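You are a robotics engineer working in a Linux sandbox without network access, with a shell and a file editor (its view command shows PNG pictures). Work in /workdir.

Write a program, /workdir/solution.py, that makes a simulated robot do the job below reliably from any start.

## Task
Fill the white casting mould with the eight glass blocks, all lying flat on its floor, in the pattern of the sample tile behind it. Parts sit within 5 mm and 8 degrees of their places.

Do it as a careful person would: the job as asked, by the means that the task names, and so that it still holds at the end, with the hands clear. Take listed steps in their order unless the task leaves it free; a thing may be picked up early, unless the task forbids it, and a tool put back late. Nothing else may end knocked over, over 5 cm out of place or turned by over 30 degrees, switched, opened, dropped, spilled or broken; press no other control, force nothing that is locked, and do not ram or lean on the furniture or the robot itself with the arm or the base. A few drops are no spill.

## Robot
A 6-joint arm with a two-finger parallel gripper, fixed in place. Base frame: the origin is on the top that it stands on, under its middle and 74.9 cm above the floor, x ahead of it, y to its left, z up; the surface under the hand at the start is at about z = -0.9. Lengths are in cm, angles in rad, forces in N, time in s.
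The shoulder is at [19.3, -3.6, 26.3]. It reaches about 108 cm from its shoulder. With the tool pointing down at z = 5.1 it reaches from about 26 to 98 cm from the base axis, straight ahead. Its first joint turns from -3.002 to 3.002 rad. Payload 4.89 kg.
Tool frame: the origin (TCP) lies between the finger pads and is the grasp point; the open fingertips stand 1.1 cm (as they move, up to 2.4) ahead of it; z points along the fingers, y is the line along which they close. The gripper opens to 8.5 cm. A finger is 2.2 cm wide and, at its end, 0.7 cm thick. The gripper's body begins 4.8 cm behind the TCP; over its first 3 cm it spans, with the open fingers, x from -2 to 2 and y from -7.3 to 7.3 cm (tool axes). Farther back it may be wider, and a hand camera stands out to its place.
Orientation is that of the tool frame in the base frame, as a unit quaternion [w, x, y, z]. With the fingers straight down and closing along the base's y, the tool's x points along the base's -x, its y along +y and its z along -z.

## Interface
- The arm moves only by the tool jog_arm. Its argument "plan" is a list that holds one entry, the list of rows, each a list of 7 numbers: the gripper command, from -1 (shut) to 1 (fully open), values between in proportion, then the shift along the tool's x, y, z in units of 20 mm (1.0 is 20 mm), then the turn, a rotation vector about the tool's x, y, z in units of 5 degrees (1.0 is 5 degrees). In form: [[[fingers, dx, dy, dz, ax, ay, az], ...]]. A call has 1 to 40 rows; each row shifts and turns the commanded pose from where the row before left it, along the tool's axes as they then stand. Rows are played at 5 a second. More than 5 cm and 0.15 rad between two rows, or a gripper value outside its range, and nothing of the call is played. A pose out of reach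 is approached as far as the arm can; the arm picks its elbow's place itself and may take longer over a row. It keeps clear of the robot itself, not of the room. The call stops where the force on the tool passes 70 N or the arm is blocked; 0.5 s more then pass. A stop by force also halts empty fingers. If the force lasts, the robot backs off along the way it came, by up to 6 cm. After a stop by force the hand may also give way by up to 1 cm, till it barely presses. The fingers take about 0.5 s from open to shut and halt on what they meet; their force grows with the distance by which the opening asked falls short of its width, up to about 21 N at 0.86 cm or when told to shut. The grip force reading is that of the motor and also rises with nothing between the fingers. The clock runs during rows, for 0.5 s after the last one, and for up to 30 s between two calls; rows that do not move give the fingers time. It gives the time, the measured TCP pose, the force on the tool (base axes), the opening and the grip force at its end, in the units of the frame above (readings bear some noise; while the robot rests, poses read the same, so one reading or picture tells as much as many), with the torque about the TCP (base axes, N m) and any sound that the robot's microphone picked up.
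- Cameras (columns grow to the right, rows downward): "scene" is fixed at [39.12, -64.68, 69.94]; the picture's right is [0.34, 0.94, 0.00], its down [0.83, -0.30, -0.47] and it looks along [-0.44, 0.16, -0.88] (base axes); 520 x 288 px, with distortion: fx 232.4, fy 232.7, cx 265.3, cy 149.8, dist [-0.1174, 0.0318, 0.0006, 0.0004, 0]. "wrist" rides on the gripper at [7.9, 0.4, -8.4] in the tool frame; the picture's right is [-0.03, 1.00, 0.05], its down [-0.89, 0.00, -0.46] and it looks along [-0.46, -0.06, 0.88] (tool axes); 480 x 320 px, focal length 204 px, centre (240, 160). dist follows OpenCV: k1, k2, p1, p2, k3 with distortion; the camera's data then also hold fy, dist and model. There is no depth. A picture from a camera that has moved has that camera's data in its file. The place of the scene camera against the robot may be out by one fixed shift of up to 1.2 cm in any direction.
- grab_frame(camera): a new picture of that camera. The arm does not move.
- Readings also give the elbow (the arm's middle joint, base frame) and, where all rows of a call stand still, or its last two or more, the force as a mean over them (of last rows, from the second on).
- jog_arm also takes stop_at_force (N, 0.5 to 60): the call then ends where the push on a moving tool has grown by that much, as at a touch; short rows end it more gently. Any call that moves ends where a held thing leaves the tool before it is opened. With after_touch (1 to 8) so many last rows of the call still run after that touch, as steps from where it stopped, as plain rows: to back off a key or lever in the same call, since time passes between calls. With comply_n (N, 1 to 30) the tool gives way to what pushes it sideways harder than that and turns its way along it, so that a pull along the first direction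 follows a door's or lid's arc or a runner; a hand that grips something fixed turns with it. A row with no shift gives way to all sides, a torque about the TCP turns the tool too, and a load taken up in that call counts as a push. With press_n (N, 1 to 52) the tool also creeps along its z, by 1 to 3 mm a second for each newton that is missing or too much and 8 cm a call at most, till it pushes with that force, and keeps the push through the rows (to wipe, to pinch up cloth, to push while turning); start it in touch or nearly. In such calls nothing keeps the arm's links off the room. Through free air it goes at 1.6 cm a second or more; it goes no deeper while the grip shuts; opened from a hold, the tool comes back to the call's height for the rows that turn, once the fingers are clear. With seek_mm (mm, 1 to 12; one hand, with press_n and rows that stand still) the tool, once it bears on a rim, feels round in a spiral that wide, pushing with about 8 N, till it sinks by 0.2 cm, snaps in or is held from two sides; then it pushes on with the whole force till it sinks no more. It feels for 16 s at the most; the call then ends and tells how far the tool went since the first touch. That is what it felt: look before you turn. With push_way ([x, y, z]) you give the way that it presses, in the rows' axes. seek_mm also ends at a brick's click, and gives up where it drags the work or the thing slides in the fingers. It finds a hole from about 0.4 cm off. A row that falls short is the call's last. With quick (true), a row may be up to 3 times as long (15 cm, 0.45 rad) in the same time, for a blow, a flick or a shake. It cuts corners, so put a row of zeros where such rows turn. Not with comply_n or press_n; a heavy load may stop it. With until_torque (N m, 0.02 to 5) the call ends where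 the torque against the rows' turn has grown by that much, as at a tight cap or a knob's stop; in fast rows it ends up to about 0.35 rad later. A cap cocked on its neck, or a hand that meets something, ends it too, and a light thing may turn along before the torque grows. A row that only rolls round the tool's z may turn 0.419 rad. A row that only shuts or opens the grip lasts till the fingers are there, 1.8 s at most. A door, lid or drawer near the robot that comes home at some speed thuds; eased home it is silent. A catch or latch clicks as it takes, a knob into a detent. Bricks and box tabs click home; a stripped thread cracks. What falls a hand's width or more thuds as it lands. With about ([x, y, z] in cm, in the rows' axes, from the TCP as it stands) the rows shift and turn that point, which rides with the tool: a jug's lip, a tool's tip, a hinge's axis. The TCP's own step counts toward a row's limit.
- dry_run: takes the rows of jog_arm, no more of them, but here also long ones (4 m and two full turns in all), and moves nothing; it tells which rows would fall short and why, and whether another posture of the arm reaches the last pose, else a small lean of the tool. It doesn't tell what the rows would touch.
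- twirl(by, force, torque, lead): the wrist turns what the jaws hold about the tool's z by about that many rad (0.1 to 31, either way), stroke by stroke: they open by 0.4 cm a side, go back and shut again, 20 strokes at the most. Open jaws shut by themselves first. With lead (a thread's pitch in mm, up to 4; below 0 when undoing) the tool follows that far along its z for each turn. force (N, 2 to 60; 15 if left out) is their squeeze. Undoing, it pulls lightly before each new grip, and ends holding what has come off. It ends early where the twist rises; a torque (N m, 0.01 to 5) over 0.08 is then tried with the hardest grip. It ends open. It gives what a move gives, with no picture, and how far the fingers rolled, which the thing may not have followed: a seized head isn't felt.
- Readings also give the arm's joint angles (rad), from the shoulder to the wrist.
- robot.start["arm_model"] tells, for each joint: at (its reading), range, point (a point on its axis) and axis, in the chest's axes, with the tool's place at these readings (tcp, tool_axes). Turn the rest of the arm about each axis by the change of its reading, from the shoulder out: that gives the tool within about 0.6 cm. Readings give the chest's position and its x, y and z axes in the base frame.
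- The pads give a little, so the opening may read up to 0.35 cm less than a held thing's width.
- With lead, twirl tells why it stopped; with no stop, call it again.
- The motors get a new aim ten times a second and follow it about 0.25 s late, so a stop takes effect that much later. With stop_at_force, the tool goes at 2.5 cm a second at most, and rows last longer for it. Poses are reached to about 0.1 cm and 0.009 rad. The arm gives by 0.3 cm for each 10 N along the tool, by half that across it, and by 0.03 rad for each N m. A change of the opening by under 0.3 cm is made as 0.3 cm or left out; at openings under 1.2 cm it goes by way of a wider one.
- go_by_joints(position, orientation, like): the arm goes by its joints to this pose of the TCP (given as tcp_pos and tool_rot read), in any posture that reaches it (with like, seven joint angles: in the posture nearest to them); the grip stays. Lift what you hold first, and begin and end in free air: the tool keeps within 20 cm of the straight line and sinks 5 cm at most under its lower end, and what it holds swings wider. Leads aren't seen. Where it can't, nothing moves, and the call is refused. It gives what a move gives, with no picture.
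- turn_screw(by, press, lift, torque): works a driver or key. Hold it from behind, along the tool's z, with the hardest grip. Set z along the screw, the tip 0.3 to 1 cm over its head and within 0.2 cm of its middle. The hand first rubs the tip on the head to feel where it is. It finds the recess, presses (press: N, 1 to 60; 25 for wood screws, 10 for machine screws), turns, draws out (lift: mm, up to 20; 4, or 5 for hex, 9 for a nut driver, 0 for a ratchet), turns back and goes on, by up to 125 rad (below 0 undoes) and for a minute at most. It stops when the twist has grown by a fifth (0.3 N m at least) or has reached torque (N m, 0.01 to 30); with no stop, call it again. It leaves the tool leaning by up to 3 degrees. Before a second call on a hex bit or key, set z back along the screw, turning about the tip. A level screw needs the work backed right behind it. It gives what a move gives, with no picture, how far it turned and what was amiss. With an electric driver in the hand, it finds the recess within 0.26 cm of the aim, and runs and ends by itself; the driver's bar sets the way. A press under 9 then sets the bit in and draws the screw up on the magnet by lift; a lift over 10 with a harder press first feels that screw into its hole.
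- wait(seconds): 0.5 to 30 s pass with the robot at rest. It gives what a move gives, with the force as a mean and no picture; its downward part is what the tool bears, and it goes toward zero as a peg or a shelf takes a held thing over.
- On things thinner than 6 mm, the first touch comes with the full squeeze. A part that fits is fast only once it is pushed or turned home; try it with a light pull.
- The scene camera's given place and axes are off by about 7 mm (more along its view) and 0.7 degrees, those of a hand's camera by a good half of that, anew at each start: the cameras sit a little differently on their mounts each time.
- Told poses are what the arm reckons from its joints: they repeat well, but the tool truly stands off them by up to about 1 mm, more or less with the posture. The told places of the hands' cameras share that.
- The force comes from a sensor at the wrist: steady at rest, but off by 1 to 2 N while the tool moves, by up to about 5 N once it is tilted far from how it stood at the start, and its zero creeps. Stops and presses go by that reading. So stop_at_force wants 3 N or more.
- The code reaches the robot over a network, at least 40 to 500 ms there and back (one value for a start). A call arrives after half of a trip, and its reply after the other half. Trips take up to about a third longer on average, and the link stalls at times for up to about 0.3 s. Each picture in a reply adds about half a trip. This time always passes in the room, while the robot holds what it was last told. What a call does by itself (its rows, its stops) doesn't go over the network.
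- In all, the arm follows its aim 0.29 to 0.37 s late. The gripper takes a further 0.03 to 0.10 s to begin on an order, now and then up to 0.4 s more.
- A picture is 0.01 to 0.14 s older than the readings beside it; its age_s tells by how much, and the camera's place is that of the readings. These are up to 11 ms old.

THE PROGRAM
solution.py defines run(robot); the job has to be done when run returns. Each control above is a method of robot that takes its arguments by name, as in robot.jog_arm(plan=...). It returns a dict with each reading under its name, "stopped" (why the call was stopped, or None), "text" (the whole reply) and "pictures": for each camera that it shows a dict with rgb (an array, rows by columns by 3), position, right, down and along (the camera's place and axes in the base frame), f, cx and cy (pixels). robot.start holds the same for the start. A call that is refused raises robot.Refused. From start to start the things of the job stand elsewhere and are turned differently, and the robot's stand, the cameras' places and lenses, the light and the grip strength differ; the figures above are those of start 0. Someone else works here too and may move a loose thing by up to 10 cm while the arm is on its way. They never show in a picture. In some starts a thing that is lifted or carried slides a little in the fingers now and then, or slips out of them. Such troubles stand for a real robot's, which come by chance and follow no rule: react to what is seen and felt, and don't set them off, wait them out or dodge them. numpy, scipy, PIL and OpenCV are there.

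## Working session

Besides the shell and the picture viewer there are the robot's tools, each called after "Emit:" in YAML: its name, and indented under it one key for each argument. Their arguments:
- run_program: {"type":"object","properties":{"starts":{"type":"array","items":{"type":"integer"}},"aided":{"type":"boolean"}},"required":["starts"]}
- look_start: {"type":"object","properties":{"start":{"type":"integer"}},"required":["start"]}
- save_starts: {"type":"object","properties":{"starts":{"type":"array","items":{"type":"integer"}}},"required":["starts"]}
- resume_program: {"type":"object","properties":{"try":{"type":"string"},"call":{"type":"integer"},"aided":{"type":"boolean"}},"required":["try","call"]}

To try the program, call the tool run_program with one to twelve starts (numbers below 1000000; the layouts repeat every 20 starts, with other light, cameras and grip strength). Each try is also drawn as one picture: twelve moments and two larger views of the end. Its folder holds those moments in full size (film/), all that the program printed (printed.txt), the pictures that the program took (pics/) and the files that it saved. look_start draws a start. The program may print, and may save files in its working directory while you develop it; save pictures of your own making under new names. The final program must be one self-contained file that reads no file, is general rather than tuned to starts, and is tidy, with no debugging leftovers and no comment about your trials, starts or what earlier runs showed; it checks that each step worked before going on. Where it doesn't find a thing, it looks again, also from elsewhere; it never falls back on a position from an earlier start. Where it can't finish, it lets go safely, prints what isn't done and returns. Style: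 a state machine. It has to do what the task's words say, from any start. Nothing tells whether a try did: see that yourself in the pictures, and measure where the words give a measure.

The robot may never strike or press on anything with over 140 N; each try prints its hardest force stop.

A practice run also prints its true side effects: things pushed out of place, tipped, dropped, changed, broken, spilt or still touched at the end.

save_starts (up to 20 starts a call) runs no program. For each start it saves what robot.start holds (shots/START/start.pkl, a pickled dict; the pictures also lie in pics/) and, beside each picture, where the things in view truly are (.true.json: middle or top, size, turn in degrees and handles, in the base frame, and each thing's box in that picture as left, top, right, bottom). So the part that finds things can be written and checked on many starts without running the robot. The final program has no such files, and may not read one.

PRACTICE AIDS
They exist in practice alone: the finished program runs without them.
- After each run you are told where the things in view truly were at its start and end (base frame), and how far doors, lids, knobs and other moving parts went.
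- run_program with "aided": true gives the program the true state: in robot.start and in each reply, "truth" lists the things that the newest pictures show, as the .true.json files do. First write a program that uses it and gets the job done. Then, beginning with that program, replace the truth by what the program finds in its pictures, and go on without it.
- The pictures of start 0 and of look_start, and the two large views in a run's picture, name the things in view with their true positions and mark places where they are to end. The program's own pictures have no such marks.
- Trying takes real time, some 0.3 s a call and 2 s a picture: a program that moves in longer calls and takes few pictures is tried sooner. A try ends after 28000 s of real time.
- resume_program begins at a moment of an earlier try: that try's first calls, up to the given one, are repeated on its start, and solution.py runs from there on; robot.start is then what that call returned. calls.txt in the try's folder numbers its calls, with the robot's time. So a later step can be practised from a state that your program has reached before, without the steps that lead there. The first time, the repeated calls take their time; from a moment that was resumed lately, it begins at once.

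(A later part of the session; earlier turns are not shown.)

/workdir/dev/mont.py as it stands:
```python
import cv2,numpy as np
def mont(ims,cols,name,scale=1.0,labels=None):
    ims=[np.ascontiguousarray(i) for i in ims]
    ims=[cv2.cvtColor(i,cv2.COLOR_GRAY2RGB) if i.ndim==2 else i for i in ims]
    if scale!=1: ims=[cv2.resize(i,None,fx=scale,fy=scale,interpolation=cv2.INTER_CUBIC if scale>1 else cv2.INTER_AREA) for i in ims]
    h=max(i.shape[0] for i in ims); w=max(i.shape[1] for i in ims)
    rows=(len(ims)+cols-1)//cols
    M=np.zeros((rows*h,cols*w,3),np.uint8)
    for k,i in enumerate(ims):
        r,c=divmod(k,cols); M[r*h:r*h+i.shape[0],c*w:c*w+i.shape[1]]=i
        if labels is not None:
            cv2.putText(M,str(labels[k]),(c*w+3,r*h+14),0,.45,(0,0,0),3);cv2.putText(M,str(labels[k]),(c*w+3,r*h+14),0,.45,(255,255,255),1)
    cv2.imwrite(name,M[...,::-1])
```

```bash
cd /workdir; cat src/g_arm.py src/h_plan.py
```

```text
# ---------------------------------------------------------------- moving

def opening_command(opening):
    return float(np.clip(2 * opening / FULL_OPENING - 1, -1, 1))


class Arm:
    """Moves the tool through poses, keeping track of the pose that the robot was last told."""

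    def __init__(self, robot):
        self.robot = robot
        self.reading = robot.start
        self.aim = self.pose
        self.fingers = 1.0
        self.camera = Camera()
        self.mounts = []
        self.room = None
        self.view_of(robot.start)

    @property
    def pose(self):
        axes = Rotation.from_quat(np.roll(self.reading["tool_rot"], -1)).as_matrix()
        return pose_of(np.array(self.reading["tcp_pos"], float), axes)

    @property
    def opening(self):
        return self.reading["grip_width"]

    @property
    def mount(self):
        """The told place and axes of the hand's camera in the tool frame, averaged over all readings."""
        mean = np.mean(self.mounts, 0)
        return mean[:, 0], Rotation.from_matrix(mean[:, 1:]).as_matrix()

    def view_of(self, reply):
        view = View(reply["pictures"]["wrist"], self.camera)
        self.mounts.append(axes_of(self.pose).T @ np.column_stack([view.told_eye - self.pose[:3], view.told_axes]))
        view.hand = [part.carried(*self.tool_in(view)) for part in finger_solids(self.opening)]
        return view

    def tool_in(self, view):
        """The TCP and the tool's axes at the time of a view."""
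        place, axes = self.mount
        rot = view.told_axes @ axes.T
        return view.told_eye - rot @ place, rot

    def look(self):
        return self.view_of(self.robot.grab_frame(camera="wrist"))

    def looking(self, eye, target):
        """The pose that puts the camera at a place, with a target in sight just short of the fingers."""
        place, axes = self.mount
        sight = target - eye
        lean = np.arccos(axes[2, 2]) - np.arccos(-unit(sight)[2]) - 0.12
        rot = axes_of([0, 0, 0, bearing(sight), 0, lean])
        return pose_of(eye - rot @ place, rot)

    def rows(self, poses):
        rows = []
        for a, b in zip([self.aim, *poses], poses):
            back = axes_of(a).T
            rows.append(np.r_[self.fingers, back @ (b - a)[:3] / 2, np.degrees(turn_vector(back @ axes_of(b))) / 5].tolist())
        return rows

    def play(self, poses, **options):
        """Go through the poses, one to a row. False if the arm was stopped or fell short."""
        for first in range(0, len(poses), MAX_ROWS):
            chunk = poses[first:first + MAX_ROWS]
            self.reading = self.robot.jog_arm(plan=[self.rows(chunk)], **options)
            miss = self.pose - chunk[-1]
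            if self.reading["stopped"] or length(miss[:3]) > 0.8 or length(miss[3:]) > 0.06:
                self.aim = self.pose
                return False
            self.aim = chunk[-1] + 0.25 * miss
        return True

    def move(self, *waypoints, stride=3.0):
        return self.play(steps_along([self.aim, *waypoints], stride) + [waypoints[-1]])

    def feel(self, goal, force=5.0, stride=0.2):
        """Move slowly, and stop at a touch. True if the way was free."""
        return self.play(steps_along([self.aim, goal], stride, 0.03) + [goal], stop_at_force=force)

    def grip(self, opening):
        self.fingers = opening_command(opening)
        self.play([self.aim] * 3)

    def passable(self, waypoints):
        poses = steps_along([self.aim, *waypoints], 12.0, 0.5)[:MAX_ROWS - 1] + [waypoints[-1]]
        return "every row is in reach" in self.robot.dry_run(plan=[self.rows(poses)])["text"]

    def clearance(self, waypoints):
        if self.room is None:
            return np.inf
        poses = [waypoints[0], *steps_along(waypoints, 2.0, 0.2)]
        return min(self.room.clearance(pose, loaded=self.fingers == -1) for pose in poses)

    def routes(self, goal, floor):
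        """Ways to a pose that keep the TCP over a height: low and direct ones first."""
        start, ways = self.aim, []
        lowest = max(min(start[2], goal[2]), floor)
        sideways = toward(bearing(goal - start) + np.pi / 2)
        for rise, detour, turned in product((0, 4, 9, 15, 24), (0, 7, -7, 14, -14, 22, -22), (0.5, 0.0, 1.0, None)):
            ends = [np.r_[pose[:2], max(pose[2], min(lowest + rise, CRUISE + 2)), pose[3:]] for pose in (start, goal)]
            ends = [shifted(pose, -max(overreach(pose), 0) * 1.3 * toward(bearing(pose[:3] - SHOULDER))) for pose in ends]
            middle = (ends[0] + ends[1])[:3] / 2 + detour * sideways
            bends = [np.r_[middle, start[3:] + share * (goal - start)[3:]] for share in ((0, 1) if turned is None else (turned,))]
            ways.append((2 * rise + abs(detour) + 3 * (turned != 0.5), [ends[0], *bends, ends[1], goal]))
        return [way for _, way in sorted(ways, key=lambda way: way[0])]

    def route(self, goal, floor):
        """The best way that is in reach and clear of the room's things, or None."""
        if not in_reach(goal):
            return None
        wanted = min(MARGIN, self.clearance([self.aim]), self.clearance([goal])) - 0.3
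        tight, tries = [], 0
        for way in self.routes(goal, floor):
            clearance = self.clearance([self.aim, *way])
            if clearance < wanted:
                tight.append((clearance, way))
            elif self.passable(way):
                return way
            elif (tries := tries + 1) >= 8:
                return None
        tight = sorted(tight, key=lambda way: -way[0])[:4]
        return next((way for clearance, way in tight if clearance > wanted - MARGIN and self.passable(way)), None)

    def travel(self, goal, floor):
        way = self.route(goal, floor)
        return way is not None and self.move(*way)


# ---------------------------------------------------------------- grips and slots

@dataclass
class Grip:
    pose: np.ndarray
    width: float
    opening: float
    exact: bool     # square to the block and shallow, so that the block can go into the mould
    cost: float


def pad_points(inner, outer):
    """Points that fill the space which the fingers sweep between two openings, in the tool frame."""
    tip = fingertip(inner)
    return np.array([(x, sign * y, tip - back) for back, thick in ((0, 0.7), (0.5, 0.7), (1.1, 1.4), (2.2, 1.4), (3.5, 1.4))
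                     for x in np.linspace(-1.1, 1.1, 7) for y in np.linspace(inner / 2 + 0.1, outer / 2 + thick, 5)
                     for sign in (1, -1)])


def room_round(points, solids):
    return min((points @ normals.T - offsets).max(1).min() for normals, offsets in (solid.planes() for solid in solids))


def mould_parts(mould):
    """The mould's floor and four walls."""
    outer, inner, rim = mould.side / 2, MOULD_INSIDE * mould.side / 2, mould.height / 2
    floor = box([-outer, -outer, -rim], [outer, outer, rim - MOULD_DEPTH * mould.side])
    walls = [box([inner, -outer, -rim], [outer, outer, rim]).carried(np.zeros(3), turn(n * np.pi / 2 * UP)) for n in range(4)]
    return [part.carried(mould.pos, mould.rot) for part in [floor, *walls]]


def pinches(block):
    """Middle, direction and width, in the block's frame, of a pinch by its sides, its faces and its ends."""
    normals, offsets = side_lines(block.outline)
    xs = np.sort(block.outline[:, 0])
    middle_y = (block.outline[:, 1].min() + block.outline[:, 1].max()) / 2
    spare = max((xs[2] - xs[1]) / 2 - 1.15, 0)
    x = np.clip(0, xs[1:3].mean() - spare, xs[1:3].mean() + spare)
    left, right = normals[:, 0].argmin(), normals[:, 0].argmax()
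    along = unit(normals[right] - normals[left])
    reach = [(offsets[i] + 1.1 * abs(normals[i] @ (along[::-1] * [1, -1]))) / abs(normals[i] @ along) for i in (left, right)]
    return {"sides": (np.array([x, middle_y, 0]), np.array([0.0, 1.0, 0.0]), block.side),
            "faces": (np.zeros(3), UP, block.height),
            "ends": (at_height(along * (reach[1] - reach[0]) / 2, 0), at_height(along, 0), sum(reach))}


def righted(block):
    """The turn that lays the block the right way up; from upside down, there is none in one go."""
    axis = np.cross(block.rot[:, 2], UP)
    return turn(unit(axis) * block.tilt)


def grips(block, depth, obstacles):
    """The grips on a block that leave the fingers clear of the obstacles; depth is that of an exact one."""
    found = []
    normals, offsets = block.planes()
    for (kind, (middle, closing, width)), sign, lean in product(pinches(block).items(), (1, -1), LEANS):
        middle, closing = block.pos + block.rot @ middle, sign * block.rot @ closing
        if abs(closing[2]) > 0.6:
            continue
        down = unit(closing * closing[2] - UP)
        axes = np.column_stack([np.cross(closing, down), closing, down]) @ turn([0, lean, 0])
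        rate = -normals @ axes[:, 2]
        surface = ((offsets - normals @ middle)[rate > 1e-6] / rate[rate > 1e-6]).min()
        exact = kind == "sides" and lean == 0 and block.tilt < 0.06
        for bite, spare in product((depth,) if exact else (1.7, 1.4, 1.1, 0.8, 0.6), (1.8, 1.2, 0.7)):
            pos = middle + (bite - surface - fingertip(width)) * axes[:, 2]
            if width + spare <= FULL_OPENING and room_round(pos + pad_points(width, width + spare) @ axes.T, obstacles) > 0.12:
                cost = (1.8 - spare) + (0 if exact else 6 + 5 * abs(lean) + 3 * (kind == "ends") + 2 * (1.7 - bite))
                found.append(Grip(pose_of(pos, axes), width, width + spare, exact, cost))
                break
    return found


def walls_touched(home, mould):
    """Which wall the block borders along the mould's x and y: -1, 1 or 0 for none."""
    outline = home.footprint()
    return (outline.max(0) > 0.38 * mould.side).astype(int) - (outline.min(0) < -0.38 * mould.side)


def filling_order(homes, mould):
    """Blocks that have a wall beside one finger go first, while there is still room for the other.

    Of these, the corner blocks come last: they slide in like wedges.
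    """
    def rank(colour):
        walls = walls_touched(homes[colour], mould)
        return abs(walls @ homes[colour].rot[:2, 1]) < 0.5, np.abs(walls).sum(), -homes[colour].pos[1].round()
    return sorted(homes, key=rank)


def way_in(home, neighbours, mould):
    """Where to lower a block with the most room round it, and where to slide it to, in the mould's frame."""
    outline = home.footprint()
    inner = MOULD_INSIDE * mould.side / 2
    walls = walls_touched(home, mould)
    snug = walls * (inner - WALL_GAP - np.abs(outline).max(0))
    shifts = grid(np.zeros(3), 0.8, 0.025).reshape(-1, 3)[:, :2]
    room = inner - np.abs(outline + shifts[:, None]).max((1, 2))
    for neighbour in neighbours:
        normals, offsets = side_lines(hull((neighbour.footprint()[:, None] - outline).reshape(-1, 2)))
        room = np.minimum(room, (shifts @ normals.T - offsets).max(1))
    best = (np.minimum(room, 0.3) - 0.03 * length(shifts - snug)).argmax()
    return home.moved(at_height(shifts[best], 0)), home.moved(at_height(snug, 0)), room[best]
```

```bash
cd /workdir; cat src/i_job.py; cat dev/rec.py dev/lib.py dev/build.sh dev/ed.py
```

```text
# ---------------------------------------------------------------- the job

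class Job:
    """The state machine. Each state is a method that returns the next state, or None at the end."""

    def __init__(self, robot):
        self.robot = robot
        self.arm = Arm(robot)
        self.mould = None
        self.tile = None
        self.pattern = None
        self.overviews = []     # views from high up, which show where there is room
        self.homes = {}         # colour: the block where it belongs, in the mould's frame
        self.seated = {}        # colour: the block as it was seen at home, in the mould's frame
        self.loose = {}         # colour: the block where it was last seen elsewhere
        self.colour = None      # the block that is being worked on
        self.grip = None
        self.held = None        # that block in the tool frame
        self.held_seen = None
        self.visits = {}

    def run(self):
        state = self.find_mould
        while state is not None:
            key = state.__name__, self.colour
            self.visits[key] = self.visits.get(key, 0) + 1
            LOG(self.arm.reading["clock"], *key)
            state = state()

    def tries(self, state, colour=None):
        return self.visits.get((state.__name__, colour or self.colour), 0)

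    # ---- helpers

    @property
    def table(self):
        return self.mould.bottom

    def in_room(self, solid):
        return solid.carried(self.mould.pos, self.mould.rot)

    def blocks(self, but=None):
        placed = {colour: self.in_room(block) for colour, block in self.seated.items()}
        return [block for colour, block in {**placed, **self.loose}.items() if colour != but]

    def obstacles(self, but=None):
        return self.blocks(but) + mould_parts(self.mould)

    def travel(self, goal):
        """Go to a pose, with the fingers and their load above the mould and the blocks on the way."""
        hanging = 2.6 if self.held is None else self.held.top
        return self.arm.travel(goal, max(thing.top for thing in self.obstacles()) + hanging + 0.9)

    def look_from(self, poses):
        return [self.arm.look() for pose in poses if self.arm.clearance([pose]) > 1 and self.travel(pose)]

    def ring(self, centre, radii):
        """Poses on a circle that look inward, in the order of the wrist's roll from its nearer end."""
        count = len(radii)
        headings = arm_bearing(centre) + (np.arange(count) + 0.5 - count / 2) * 2 * np.pi / (count + 0.4)
        poses = [pointing(centre - radius * toward(heading), heading) for heading, radius in zip(headings, radii)]
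        return poses if self.arm.aim[3] < headings.mean() else poses[::-1]

    def map_room(self):
        self.arm.room = Room(self.overviews, at_height(self.mould.pos, self.table), [self.mould, *self.blocks()], self.tile)

    def track_mould(self, views, load=()):
        """Bring the mould's pose up to date, also if it has been moved. False if the views don't show it."""
        blockers = [*self.blocks(), *load]
        mould, support = fit_mould(views, self.mould, blockers=blockers)
        if support < 0.85:
            spots = spot_moulds(views[-1], at_height(self.mould.pos, self.mould.top), 14, [self.mould.side], load)
            fits = [fit_mould(views[-1:], spot, blockers=load) for spot in spots[:2]]
            mould, support = max([(mould, support), *fits], key=lambda fit: fit[1])
        LOG("  mould", mould.pos - self.mould.pos, np.degrees(wrap(mould.yaw - self.mould.yaw, np.pi / 2)), support)
        if support > 0.7:
            self.face_mould(mould, self.mould.yaw)
        return support > 0.7

    def face_mould(self, mould, yaw):
        """Take the mould's frame in the quarter turn nearest to a yaw."""
        self.mould = replace(mould, rot=turn((yaw + wrap(mould.yaw - yaw, np.pi / 2)) * UP))

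    def find_block(self, views, colour, centre, radius):
        """Note where the block lies, near a point. False if the views don't show it."""
        blockers = self.obstacles(but=colour)
        self.loose.pop(colour, None)
        support, score, block = find_flat_block(views, colour, self.homes[colour], at_height(centre, self.table), radius, blockers)
        LOG("  block", colour, support, score, None if block is None else (block.pos, np.degrees(block.yaw)))
        if support > 0.6 and score > 0.35:
            self.loose[colour] = block
        return colour in self.loose

    def placing(self, block):
        """The pose that brings the held block to this place."""
        axes = block.rot @ self.held.rot.T
        return pose_of(block.pos - axes @ self.held.pos, axes)

    # ---- getting to know the scene

    def find_mould(self):
        self.arm.move(np.r_[self.arm.aim[:2], CRUISE, self.arm.aim[3:]])
        if self.tries(self.find_mould) == 1:
            view = View(self.robot.start["pictures"]["scene"], Camera())
        elif self.tries(self.find_mould) <= 8:
            self.arm.travel(pointing(self.arm.aim[:3], 0.9 * (self.tries(self.find_mould) - 2), -0.3), CRUISE)
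            view = self.arm.look()
        else:
            return self.withdraw
        spots = spot_moulds(view, at_height(self.arm.aim, 2.0), 50, MOULD_SIDES[2::3])
        for spot in [spot for spot in spots[:3] if has_glass_nearby(view, spot)][:1]:
            heading = self.arm.aim[3]
            if not self.arm.travel(pointing(at_height(spot.pos, CRUISE) + 2 * toward(heading), heading), CRUISE):
                continue
            view = self.arm.look()
            for rough in spot_moulds(view, at_height(spot.pos, spot.top), 14, MOULD_SIDES)[:2]:
                mould, support = fit_mould([view], rough, (4, 2.5, 2), resize=1.0)
                if support > 0.8 and is_hollow(view, mould):
                    self.mould = mould
                    self.arm.camera.white = np.nanmedian(view.sample(view.rgb, grid(mould.pos, 4, 0.5)), (0, 1))
                    return self.survey
        return self.find_mould

    def survey(self):
        self.overviews = [self.arm.look(), *self.look_from(self.ring(at_height(self.mould.pos, CRUISE), [16] * 8))]
        if len(self.overviews) >= 4:
            mould, support = calibrate(self.overviews, self.mould, rim_known=False)
            LOG("  survey", len(self.overviews), mould_numbers(mould), support, self.arm.camera.error)
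            if support > 0.85:
                self.mould = mould
                return self.read_sample
        self.arm.camera.error = np.zeros(6)
        return self.find_mould

    def read_sample(self):
        if self.tries(self.read_sample) > 5:
            return self.withdraw
        side = PATTERN_SIDE * self.mould.side
        self.tile = guess = self.tile or guess_tile(self.overviews, self.mould)
        if guess is None:
            return self.survey
        self.map_room()
        raised = (4, 4, 7, 1, 5)[self.tries(self.read_sample) - 1]
        eyes = [guess.pos + guess.rot @ (across, raised, 24) for across in (-4.5, 0, 4.5)]
        views = self.look_from([self.arm.looking(eye, guess.pos) for eye in eyes])
        tile, support = locate_tile(views, side)
        self.tile = tile if support > 0.5 else None
        LOG("  tile", len(views), support, self.tile and (self.tile.pos, np.degrees(self.tile.yaw), np.degrees(self.tile.tilt), self.tile.side / side))
        if support < 0.8 or abs((eyes[1] - self.tile.pos) @ self.tile.rot[:, 0]) > 3:
            return self.read_sample
        self.pattern = read_pattern(views, self.tile)
        if self.pattern is None:
            return self.read_sample
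        behind = unit(at_height(self.tile.pos - self.mould.pos, 0)) + toward(self.tile.yaw + np.pi / 2)
        self.face_mould(self.mould, bearing(behind) - np.pi / 2)
        self.map_room()
        return self.measure_mould

    def measure_mould(self):
        """Touch the mould's floor for its height, then fit the mould and the camera's mount from close by."""
        if self.tries(self.measure_mould) > 4:
            return self.withdraw
        arm = self.arm
        poses = self.ring(self.mould.pos + 18 * UP, [-3] * 4)
        views = self.look_from(poses[:1])
        if not views or not self.track_mould(views):
            return self.measure_mould
        above = pointing(at_height(self.mould.pos, self.mould.top + fingertip(0) + 1.2), poses[0][3])
        arm.fingers = -1.0
        touched = self.travel(above) and not arm.feel(shifted(above, -3.8 * UP), force=4, stride=0.1)
        touch = arm.pose[:3] - fingertip(0) * UP
        arm.move(shifted(arm.aim, 5 * UP))
        arm.grip(FULL_OPENING)
        views += self.look_from(self.ring(self.mould.pos + 9 * UP, [-3, -5, -5, -3]))
        if not touched or len(views) < 4:
            return self.measure_mould
        before = arm.camera.error
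        rise = (touch[2] + MOULD_DEPTH * self.mould.side - self.mould.top) * UP
        arm.camera.error = before + np.r_[rise @ views[0].told_axes, 0, 0, 0]
        mould, support = calibrate(views, self.mould.moved(rise), rim_known=True)
        LOG("  close", touch, rise[2], mould_numbers(mould), support, arm.camera.error)
        if support < 0.92:
            arm.camera.error = before
            return self.measure_mould
        self.mould = mould
        self.homes = block_homes(self.pattern, mould)
        for colour in self.homes:
            self.find_block(self.overviews, colour, mould.pos, 45)
        self.map_room()
        return self.choose

    # ---- one block after another

    def choose(self):
        for colour in filling_order(self.homes, self.mould):
            if colour not in self.seated and self.tries(self.approach, colour) < 14 and self.tries(self.search, colour) < 6:
                self.colour = colour
                return self.approach if colour in self.loose else self.search
        return self.withdraw

    def search(self):
        self.arm.fingers = 1.0
        views = self.look_from(self.ring(at_height(self.mould.pos, CRUISE), [16] * 8))
        self.track_mould(views)
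        self.find_block(views, self.colour, self.mould.pos, 50)
        return self.choose

    def hemmed_in(self):
        """Whether blocks in the mould leave no room for a finger beside this one."""
        home = self.homes[self.colour]
        middle, _, width = pinches(home)["sides"]
        fingers = box(middle - [1.1, width / 2 + 1.2, 1], middle + [1.1, width / 2 + 1.2, 1]).carried(home.pos, home.rot)
        return any(gap(fingers.footprint(), self.homes[colour].footprint()) < -0.2 for colour in self.seated)

    def approach(self):
        """Stand over the block, ready to grip it, and see that it is still there."""
        arm, block = self.arm, self.loose[self.colour]
        table = box([-200, -200, self.table - 5], [200, 200, self.table])
        choices = grips(block, (0.33 if self.hemmed_in() else 0.44) * block.height, [table, *self.obstacles(but=self.colour)])
        choices = [(arm.clearance([grip.pose, shifted(grip.pose, 5 * UP)]), grip) for grip in choices
                   if in_reach(grip.pose) and in_reach(shifted(grip.pose, 5 * UP))]
        choices.sort(key=lambda choice: choice[1].cost + 4 * max(MARGIN - choice[0], 0) + self.awkwardness(choice[1]))
        for clearance, grip in choices[:12]:
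            LOG("  grip", clearance, grip)
            above = shifted(grip.pose, max(block.top + 1.2 + fingertip(0) - grip.pose[2], 2.0) * UP)
            arm.fingers = opening_command(grip.opening + 1.5)
            if clearance < -1 or not self.travel(above) or not arm.passable([grip.pose]):
                continue
            if not self.find_block([arm.look()], self.colour, block.pos, 12):
                return self.search
            seen = self.loose[self.colour]
            if length(seen.corners() - block.corners()).max() > 0.5:
                return self.choose
            change = seen.rot @ block.rot.T
            self.grip = replace(grip, pose=pose_of(seen.pos + change @ (grip.pose[:3] - block.pos), change @ axes_of(grip.pose)))
            return self.grasp
        return self.search

    def awkwardness(self, grip):
        """How near the end of its roll the wrist would be, with the block at home in this grip."""
        home = self.in_room(self.homes[self.colour])
        roll = abs(wrap(grip.pose[3] + home.yaw - self.loose[self.colour].yaw - arm_bearing(home.pos)))
        return grip.exact * (0.2 * roll + 50 * (roll > ROLL_LIMIT - 0.1))

    def grasp(self):
        arm, grip = self.arm, self.grip
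        arm.fingers = opening_command(grip.opening)
        above = np.r_[grip.pose[:2], arm.aim[2], grip.pose[3:]]
        arm.play([above] * 3)
        if arm.feel(grip.pose, stride=0.3):
            arm.grip(0)
            LOG("  width", arm.opening, grip.width, arm.pose - grip.pose)
            if abs(arm.opening - grip.width) < (0.3 if grip.exact else 1.2):
                view = arm.look()
                tool = arm.tool_in(view)
                self.held = self.loose.pop(self.colour).relative(*tool)
                if not grip.exact:
                    return self.set_aside
                self.held = self.held.carried(*tool).relative(tool[0], axes_of(grip.pose))
                seen, support = fit_block([view], self.held.carried(*tool), [0.1, 0.1, 0, 0, 0, 0], (5, 3, 2), ())
                LOG("  held", self.held.pos, seen.relative(*tool).pos, support)
                self.held = seen.relative(*tool)
                self.held_seen, _ = self.see_held(view)
                return self.carry
            arm.grip(grip.opening)
        arm.move(above)
        return self.choose

    def see_held(self, view):
        tool = self.arm.tool_in(view)
        seen, support = fit_block([view], self.held.carried(*tool), [0.3, 0.03, 0.3, 0, 0.1, 0], (10, 6, 3, 2), ())
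        return seen.relative(*tool), support

    def holding(self):
        return self.arm.opening > self.grip.width - 1.5

    def lost(self):
        LOG("  LOST", self.arm.reading["text"])
        self.held = None
        return self.search

    def carry(self):
        """Bring the block over its place, and see how it and the mould lie now."""
        entry, _, _ = way_in(self.homes[self.colour], self.seated.values(), self.mould)
        over = self.in_room(entry).moved((entry.height + 0.9) * UP)
        arrived = self.travel(self.placing(over))
        if not self.holding():
            return self.lost
        if not arrived or self.tries(self.carry) > 8:
            return self.set_aside
        view = self.arm.look()
        seen, support = self.see_held(view)
        LOG("  slide", seen.pos - self.held_seen.pos, np.degrees(turn_vector(seen.rot @ self.held_seen.rot.T)), support)
        before = self.mould
        if not self.track_mould([view], [seen.carried(*self.arm.tool_in(view))]):
            return self.set_aside
        return self.insert if length(self.mould.corners() - before.corners()).max() < 0.5 else self.carry

    def insert(self):
        arm = self.arm
        entry, snug, room = way_in(self.homes[self.colour], self.seated.values(), self.mould)
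        if len(self.seated) == len(self.homes) - 1:
            snug = entry
        down, home = (self.placing(self.in_room(block)) for block in (entry, snug))
        pads = pad_points(arm.opening, arm.opening + 1.0) @ axes_of(home).T
        lift = next(z for z in np.arange(0.06, 4, 0.02)
                    if min(room_round(pose[:3] + z * UP + pads, self.obstacles()) for pose in (down, home)) > 0.14)
        down, home = shifted(down, lift * UP), shifted(home, lift * UP)
        above = np.r_[down[:2], arm.aim[2], down[3:]]
        arm.move(above)
        free = arm.feel(down)
        LOG("  in", room, entry.pos - snug.pos, lift, free, arm.pose - down, arm.reading["ft_force"])
        if not self.holding():
            return self.lost
        if not free and arm.pose[2] > down[2] + 0.3:
            arm.move(above)
            return self.carry
        arm.feel(np.r_[home[:2], max(home[2], arm.aim[2]), home[3:]], force=10, stride=0.15)
        LOG("  slid", arm.pose - home, arm.reading["ft_force"])
        arm.grip(arm.opening + 1.0)
        self.held = None
        self.seated[self.colour] = snug
        arm.move(shifted(arm.aim, 4 * UP), stride=1.5)
        return self.inspect

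    def inspect(self):
        """Look into the mould from two sides, and see that each block in it lies flat at home."""
        self.arm.fingers = 1.0
        heading = self.arm.aim[3]
        centre = self.mould.pos + 9 * UP + 4.5 * toward(heading)
        views = self.look_from([pointing(centre + across * toward(heading + np.pi / 2), heading) for across in (-3.5, 3.5)])
        self.track_mould(views)
        for colour, block in list(self.seated.items()):
            blockers = self.obstacles(but=colour)
            free, support = fit_block(views, self.in_room(block), [0.2] * 3 + [0.1] * 3, (5, 3, 2), blockers)
            flat, support2 = fit_block(views, self.in_room(block), [0.1, 0.1, 0, 0, 0, 0.03], (3, 2), blockers)
            self.seated[colour] = flat.relative(self.mould.pos, self.mould.rot)
            LOG("  seat", colour, self.seated[colour].pos - self.homes[colour].pos, np.degrees(self.seated[colour].yaw), free.top - flat.top, support, support2, likeness(views, colour, flat, blockers))
        return self.choose

    def set_aside(self):
        """Lay the held block on a free patch of the table, where it can be gripped afresh."""
        arm, room = self.arm, self.arm.room
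        spots = room.ground[::2, ::2].reshape(-1, 3)
        space = np.min([(spots[:, :2] @ normals.T - offsets).max(1)
                        for normals, offsets in (side_lines(thing.footprint()) for thing in [self.mould, *self.blocks()])], 0)
        cost = (3 * np.maximum(8 - np.minimum(space, room.free(spots)), 0) + 2 * np.maximum(14 - room.free(spots + 10 * UP), 0)
                + np.maximum(np.abs(length((spots - SHOULDER)[:, :2]) - 62) - 16, 0)
                + 0.1 * length(spots - arm.aim[:3]) + 0.2 * length(spots - self.mould.pos))
        block = self.held.carried(arm.aim[:3], axes_of(arm.aim))
        for spot in spots[np.argsort(cost)[:60:10]]:
            swivel = turn((arm_bearing(spot) - arm_bearing(block.pos)) * UP)
            laid = replace(block, pos=spot, rot=swivel @ righted(block) @ block.rot)
            laid = laid.moved((self.table + 0.05 - laid.bottom) * UP)
            if self.travel(self.placing(laid.moved(1.5 * UP))):
                break
            if not self.holding():
                return self.lost
        else:
            return self.withdraw
        arm.feel(self.placing(laid), force=4)
        arm.grip(self.grip.width + 1.8)
        self.held = None
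        self.loose[self.colour] = laid
        arm.move(shifted(arm.aim, 4 * UP))
        return self.choose

    def withdraw(self):
        self.arm.move(shifted(self.arm.aim, 8 * UP))
        missing = [colour for colour in COLOURS if colour not in self.seated]
        print("Not done; not in place: " + ", ".join(missing) if missing else "All eight blocks lie in the mould.")
        return None


def run(robot):
    Job(robot).run()


# ======== development recorder
import pickle as _pickle, traceback as _tb
np.set_printoptions(precision=2, suppress=True, linewidth=200)
_log = []
def _fmt(a):
    if isinstance(a, (float, np.floating)): return '%.2f' % a
    if isinstance(a, (list, tuple)): return '(' + ' '.join(_fmt(x) for x in a) + ')'
    if isinstance(a, Grip): return _fmt([a.pose, a.width, a.opening, a.exact, a.cost])
    return str(a)
def LOG(*a): _log.append(' '.join(_fmt(x) for x in a) + ('   #%d' % len(_Rec.calls) if not isinstance(a[0], str) else ''))
class _Rec:
    calls = []
    def __init__(s, r): s.r = r; s.start = r.start; s.Refused = r.Refused
    def __getattr__(s, n):
        def f(**k):
            o = getattr(s.r, n)(**k); s.calls.append((n, k, o))
            if o.get('stopped'): LOG('  STOP', o['stopped'][:110], o.get('ft_force'))
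            if n == 'dry_run' and 'every row' not in o['text']: LOG('  DRY', o['text'][:130].replace('\n', ' '))
            for key in o:
                if key not in s.start and key not in ('taken',) and n == 'jog_arm' and 'mean' not in key and 'allow' not in key: LOG('  KEY', key[:80], str(o[key])[:80])
            return o
        return f
_run = run
def run(robot):
    _Rec.calls.clear(); _log.clear()
    r = _Rec(robot)
    try: _run(r)
    except Exception: print(_tb.format_exc()[-600:]); _log.append(_tb.format_exc())
    finally:
        _pickle.dump((dict(robot.start), r.calls), open('rec.pkl', 'wb')); open('log.txt', 'w').write('\n'.join(_log) + '\n')
import glob,sys,time
sys.path.insert(0,'/workdir/dev')
import data
from mont import mont
for f in sorted(glob.glob('/workdir/src/*.py')): exec(compile(open(f).read(),f,'exec'))
np.set_printoptions(precision=2,suppress=True,linewidth=200)
def mkview(v,cam):
    w=View(v['pic'],cam,[s.carried(v['p'],v['R']) for s in finger_solids(v['w'])]); w.tag=v['tag']; w.T=v['T']; w.p=v['p']; return w
def draw(view,solids,scale=2,col=(0,255,0),img=None,crop=None):
    im=cv2.resize(view.rgb.astype(np.uint8),None,fx=scale,fy=scale,interpolation=cv2.INTER_CUBIC) if img is None else img
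    for s in solids:
        P=(view.project(s.corners())+.5)*scale-.5
        for a,b in s.edges_seen(view.eye)[0]:
            cv2.line(im,tuple(int(x) for x in np.round(P[a]*16)),tuple(int(x) for x in np.round(P[b]*16)),col,1,cv2.LINE_AA,4)
    if crop:
        c=(view.project(solids[0].pos)*scale); im=cv2.getRectSubPix(im,(crop,crop),(float(round(c[0])),float(round(c[1]))))
    return im
import pickle
def load(s):
    e,x=pickle.load(open('/workdir/dev/cal.pkl','rb'))[s]
    cam=Camera(); cam.error=e; V=[mkview(v,cam) for v in data.views(s)]
    m=mould_solid(*x); T=V[0].T['casting mould']
    cam.white=np.nanmedian(V[0].sample(V[0].rgb,grid(at_height(T['centre'],1.),4,.5)).reshape(-1,3),0)
    return V,m
TRUEPAT={c:np.array(p)/12-.5 for c,p in dict(blue=[(0,0),(3,0),(4.8,3.8),(0,3.8)],teal=[(3,0),(8.6,0),(7.4,3.8),(4.8,3.8)],green=[(8.6,0),(12,0),(12,3.8),(7.4,3.8)],orange=[(0,3.8),(7,3.8),(4.6,8.2),(0,8.2)],yellow=[(7,3.8),(12,3.8),(12,8.2),(4.6,8.2)],purple=[(0,8.2),(4.4,8.2),(2.8,12),(0,12)],red=[(4.4,8.2),(7.6,8.2),(9.2,12),(2.8,12)],black=[(7.6,8.2),(12,8.2),(12,12),(9.2,12)]).items()}
def bboxc(b): return b.pos+b.rot[:,:2]@((b.outline.min(0)+b.outline.max(0))/2)
class End(Exception): pass
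class Replay:
    Refused=KeyError
    def __init__(s,path,upto=None):
        s.start,s.calls=pickle.load(open(glob.glob(f'/workdir/runs/{path}/rec.pkl')[0],'rb')); s.i=0; s.upto=upto or len(s.calls)
    def __getattr__(s,n):
        def f(**k):
            if s.i>=s.upto: raise End()
            m,_,o=s.calls[s.i]
            if m!=n: print('diverged at',s.i,m,n); raise End()
            s.i+=1; return o
        return f
QUIET=[True]
def _fmt(a):
    if isinstance(a, (float, np.floating)): return '%.2f' % a
    if isinstance(a, (list, tuple)): return '(' + ' '.join(_fmt(x) for x in a) + ')'
    return str(a)
def LOG(*a):
    if not QUIET[0]: print(' '.join(_fmt(x) for x in a))
def replay(path,upto=None):
    j=Job(Replay(path,upto))
    try: j.run()
    except End: pass
    return j
def recviews(path,cam=None):
    r=Replay(path); a=Arm(r); out={}
    if cam is not None: a.camera=cam
    for i,(n,k,o) in enumerate(r.calls):
        if 'tcp_pos' in o: a.reading=o
        if n=='grab_frame' and 'wrist' in o['pictures']:
            v=a.view_of(o); v.i=i; v.tool=a.tool_in(v); v.T={t['name']:t for t in o.get('truth',[])}; out[i]=v
    return out
def hmap(h,sc=4): return np.ascontiguousarray(cv2.applyColorMap(cv2.resize((np.sqrt(h/28)*235).astype(np.uint8),None,fx=sc,fy=sc,interpolation=cv2.INTER_NEAREST),cv2.COLORMAP_TURBO)[...,::-1])
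def truthmap(s,c,im,sc=4):
    for t in data.things(s%20):
        col=(255,255,255)
        o=(SQUARE*t['size'][:2])@turn(np.radians(t['yaw'])*UP)[:2,:2].T
        if abs(t['size'][0]-t['size'][1])<.3 and 'mould' not in t['name']: o=np.array([toward(a)[:2] for a in np.linspace(0,6.28,20)])*t['size'][0]/2
        P=((o+t['centre'][:2]-c[:2]+ROOM_RADIUS+.5)*sc).astype(np.int32)
        cv2.polylines(im,[P],True,col,1)
        cv2.putText(im,t['name'][:3] if 'block' in t['name'] else '%d'%t['size'][2],tuple(int(x) for x in P.mean(0)-[8,-4]),0,.35,col,1)
    return im
#!/bin/bash
cd /workdir; cat src/*.py dev/rec.py $1 > solution.py; python -c "import solution"; wc -l solution.py
def sub(f,*pairs):
    s=open('/workdir/src/'+f).read()
    for a,b in zip(pairs[::2],pairs[1::2]):
        assert s.count(a)==1,(f,s.count(a),a)
        s=s.replace(a,b)
    open('/workdir/src/'+f,'w').write(s)
```

```bash
cd /workdir; ls; ls runs | tail -20; ls runs/010_start1 | head -20; grep -v "^  seat" runs/010_start1/log.txt | cut -c1-170 | head -150
```

```text
dev
pics
runs
shots
solution.py
src
start0
v
006_start7
006_start8
006_start9
007_start10
007_start11
007_start12
007_start13
007_start14
007_start15
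007_start16
007_start17
007_start18
007_start19
008_start0
008_start19
008_start7
009_start1
009_start4
010_start1
010_start4
calls.txt
film
film.png
log.txt
pics
printed.txt
rec.pkl
solution.py
0.00 find_mould None   #0
4.70 survey None   #4
  survey 9 (39.76 -50.43 0.83 2.84 15.27) 1.00 [-0.09  0.35  0.16 -0.   -0.   -0.  ]
25.10 read_sample None   #29
  tile 3 0.99 ([ 63.42 -45.57  11.85] -57.18 54.90 1.01)
35.80 read_sample None   #38
  tile 3 1.00 ([ 63.39 -45.6   11.93] -57.00 54.92 1.01)
41.10 measure_mould None   #47
  mould [0.01 0.02 0.  ] -0.01 1.00
  STOP stopped in row 31: the force on the tool changed by as much as was asked; the commanded pose now lies on the r (0.50 0.00 1.00)
  KEY stopped in row 31 the force on the tool changed by as much as was asked; the commanded pose now li
  close [ 39.73 -50.42   1.31] -0.52 (39.77 -50.43 -0.74 2.32 15.26) 1.00 [-0.16  0.15  0.66 -0.   -0.   -0.  ]
  block red 0.94 0.74 ([ 46.65 -65.12   1.02] -157.69)
  block orange 0.91 0.84 ([ 51.89 -76.65   1.02] 24.98)
  block yellow 0.87 0.86 ([ 38.13 -30.31   1.02] -71.24)
  block green 0.96 0.84 ([ 20.22 -33.71   1.02] -74.35)
  block teal 1.00 0.86 ([ 54.93 -63.54   1.02] 75.80)
  block blue 0.90 0.79 ([ 28.69 -25.53   1.02] 28.45)
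  block purple 0.84 0.63 ([ 26.83 -65.19   1.02] 104.28)
  block black 0.98 0.85 ([ 43.95 -23.35   1.02] -175.06)
69.30 choose None   #67
69.30 approach red   #67
  grip 7.84 ([ 46.57 -64.93   3.45  -2.75   0.     0.  ] 3.72 5.52 True 0.00)
  block red 0.97 0.93 ([ 46.66 -65.14   1.02] -157.98)
83.30 grasp red   #71
  width 3.73 3.72 [ 0.   -0.01  0.05 -0.   -0.   -0.  ]
  held [-0.    0.2   2.48] [0.01 0.21 2.48] 1.00
89.40 carry red   #75
  slide [ 0.03  0.01 -0.01] [-0.  -1.2  0. ] 0.99
  mould [ 0.02 -0.03  0.  ] 0.05 1.00
94.20 insert red   #78
  in 0.32 [ 0.   -0.28  0.  ] 0.06 True [-0.03  0.02  0.09 -0.   -0.   -0.  ] (0.30 -0.20 -0.80)
  slid [-0.05 -0.04  0.07 -0.   -0.   -0.  ] (0.10 -0.30 -1.00)
104.10 inspect red   #83
  mould [0.   0.03 0.  ] -0.06 1.00
107.80 choose red   #89
107.80 approach teal   #89
  grip 6.79 ([ 54.73 -63.38   3.44   1.32   0.     0.  ] 3.74 5.54 True 0.00)
  block teal 0.82 0.94 ([ 55.   -63.59   1.02] 75.78)
112.50 grasp teal   #93
  width 3.73 3.74 [-0.04  0.03  0.05  0.    0.   -0.  ]
  held [ 0.1  -0.27  2.48] [ 0.1  -0.25  2.48] 1.00
118.60 carry teal   #97
  slide [-0.05 -0.01  0.36] [-0.   -1.16  0.  ] 0.90
  mould [-0.01 -0.03  0.  ] -0.07 1.00
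123.50 insert teal   #100
  STOP stopped in row 17: the force on the tool changed by as much as was asked; the commanded pose now lies on the r (0.30 -0.80 0.80)
  KEY stopped in row 17 the force on the tool changed by as much as was asked; the commanded pose now li
  in 0.32 [0.   0.28 0.  ] 0.06 False [ 0.04 -0.05  0.27  0.    0.    0.  ] (0.30 -0.80 0.80)
  slid [0.05 0.05 0.28 0.   0.   0.  ] (0.80 0.30 0.20)
133.30 inspect teal   #105
  mould [-0.01  0.04  0.  ] 0.10 1.00
136.70 choose teal   #111
136.70 approach purple   #111
  grip 5.96 ([ 26.75 -65.41   3.44  -1.32   0.     0.  ] 3.74 5.54 True 0.00)
  block purple 0.99 0.87 ([ 26.94 -65.23   1.02] 104.88)
139.90 grasp purple   #115
  width 3.73 3.74 [-0.06  0.04 -0.01 -0.   -0.   -0.  ]
  held [0.12 0.19 2.41] [0.11 0.16 2.41] 0.98
146.20 carry purple   #119
  slide [-0.01 -0.03  0.26] [-0.    1.18 -0.  ] 1.00
  mould [-0.01 -0.    0.  ] -0.07 1.00
152.00 insert purple   #122
  in 0.27 [ 0.23 -0.86  0.  ] 1.14 True [ 0.03 -0.01  0.01 -0.01  0.   -0.  ] (-0.30 -1.00 -0.30)
  slid [ 0.   -0.05 -0.02 -0.01 -0.   -0.  ] (0.30 -0.30 -0.80)
161.60 inspect purple   #127
  mould [ 0.02 -0.    0.  ] 0.05 1.00
164.90 choose purple   #133
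164.90 approach black   #133
  grip 2.68 ([ 43.77 -24.25   2.61   1.46  -0.    -0.52] 3.99 5.79 False 11.62)
  block black 0.57 0.87 ([ 46.92 -29.69   1.02] -172.13)
176.50 search black   #138
  mould [-0.03 -0.    0.  ] 0.01 1.00
  block black 1.00 0.77 ([ 46.94 -29.68   1.02] -171.40)
198.30 choose black   #162
198.30 approach black   #162
  grip 2.16 ([ 46.79 -29.84   3.45  -2.99   0.     0.  ] 3.72 5.52 True 0.00)
  block black 0.85 0.79 ([ 46.93 -29.68   1.02] -171.55)
204.60 grasp black   #166
  width 3.73 3.72 [-0.05  0.02  0.04  0.    0.    0.  ]
  held [ 0.21 -0.13  2.47] [ 0.18 -0.16  2.47] 0.95
211.00 carry black   #170
  slide [-0.01 -0.04  0.05] [-0.   -1.32 -0.  ] 1.00
  mould [0.04 0.02 0.  ] 0.03 1.00
216.40 insert black   #173
  in 0.30 [-0.26 -0.91  0.  ] 1.08 True [-0.08  0.01  0.01  0.   -0.    0.  ] (0.90 -0.40 -0.40)
  slid [-0.04  0.01  0.03  0.   -0.    0.  ] (0.30 -0.60 -0.80)
226.40 inspect black   #178
  mould [-0.02 -0.02  0.  ] -0.05 1.00
230.10 choose black   #184
230.10 approach green   #184
  grip 3.35 ([ 20.39 -34.64   2.64  -1.3    0.     0.52] 3.73 5.53 False 8.62)
  block green 0.62 0.86 ([ 20.45 -33.86   1.02] -164.31)
234.20 choose green   #188
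234.20 approach green   #188
  grip 3.36 ([ 20.78 -34.7    2.57  -4.29   0.    -0.52] 4.33 6.13 False 11.62)
  block green 0.94 0.91 ([ 20.24 -33.62   1.02] -73.93)
241.70 choose green   #192
241.70 approach green   #192
  grip 3.27 ([ 20.41 -34.54   2.64  -1.29  -0.     0.52] 3.73 5.53 False 8.62)
  block green 0.70 0.92 ([ 20.4  -33.76   1.02] -75.63)
249.00 grasp green   #196
  width 3.73 3.73 [0.03 0.05 0.01 0.   0.   0.  ]
256.00 set_aside green   #200
264.20 choose green   #205
264.20 approach green   #205
  grip 3.62 ([ 25.8  -42.75   2.76  -1.2   -0.     0.17] 3.73 5.53 False 6.87)
  block green 0.93 0.87 ([ 25.81 -42.39   1.02] -70.37)
266.60 grasp green   #209
  width 3.73 3.73 [ 0.02  0.   -0.06 -0.    0.   -0.  ]
273.20 set_aside green   #213
281.00 choose green   #218
281.00 approach green   #218
  grip 3.62 ([ 25.79 -42.75   2.76  -1.23  -0.     0.17] 3.73 5.53 False 6.87)
  block green 0.84 0.87 ([ 25.78 -42.45   1.02] -70.46)
282.90 grasp green   #222
  width 3.73 3.73 [-0.03  0.02 -0.08 -0.    0.   -0.  ]
289.80 set_aside green   #226
297.60 choose green   #231
297.60 approach green   #231
  grip 3.62 ([ 25.79 -42.75   2.76  -1.23  -0.     0.17] 3.73 5.53 False 6.87)
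  block green 0.86 0.85 ([ 25.77 -42.43   1.02] -70.28)
299.50 grasp green   #235
  width 3.73 3.73 [ 0.    0.    0.07  0.    0.   -0.  ]
306.30 set_aside green   #239
314.10 choose green   #244
314.10 approach green   #244
  grip 3.62 ([ 25.8  -42.74   2.78  -1.23   0.     0.17] 3.73 5.53 False 6.87)
  block green 0.85 0.86 ([ 25.82 -42.49   1.02] -69.91)
316.10 grasp green   #248
  width 3.73 3.73 [ 0.05  0.01  0.04 -0.    0.   -0.  ]
322.70 set_aside green   #252
  STOP stopped in row 6: the held thing left the tool; the commanded pose is now the measured one (0.90 -0.90 0.80)
  KEY stopped in row 6 the held thing left the tool; the commanded pose is now the measured one
324.60 lost green   #254
  LOST clock: 324.6
tcp_pos: [25.84, -42.8, 5.77]
tool_rot: [-0.072, 0.573, 0.815, 0.045]
ft_force: [0.9, -0.9, 0.8]
moment: [0.08, 0.1, 0.03]
grip_width: 0.0
finger_force: 71.1
joint angles: [-1.403, 0.457, 0.0, 2.122, 2.412, 1.611, -0.176]
elbow: [9.78, -18.4, 64.39]
joints allow a turn about the tool's z of: [3.142, -2.793]
chest position: [0.01, -0.01, 26.3]
chest axes: [[1.0, 0.0, 0.0], [0.0, 1.0, 0.0], [0.0, 0.0, 1.0]]
stopped in row 6: the held thing left the tool; the commanded pose is now the measured one
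324.60 search green   #254
  mould [-0.02  0.    0.  ] 0.03 1.00
```

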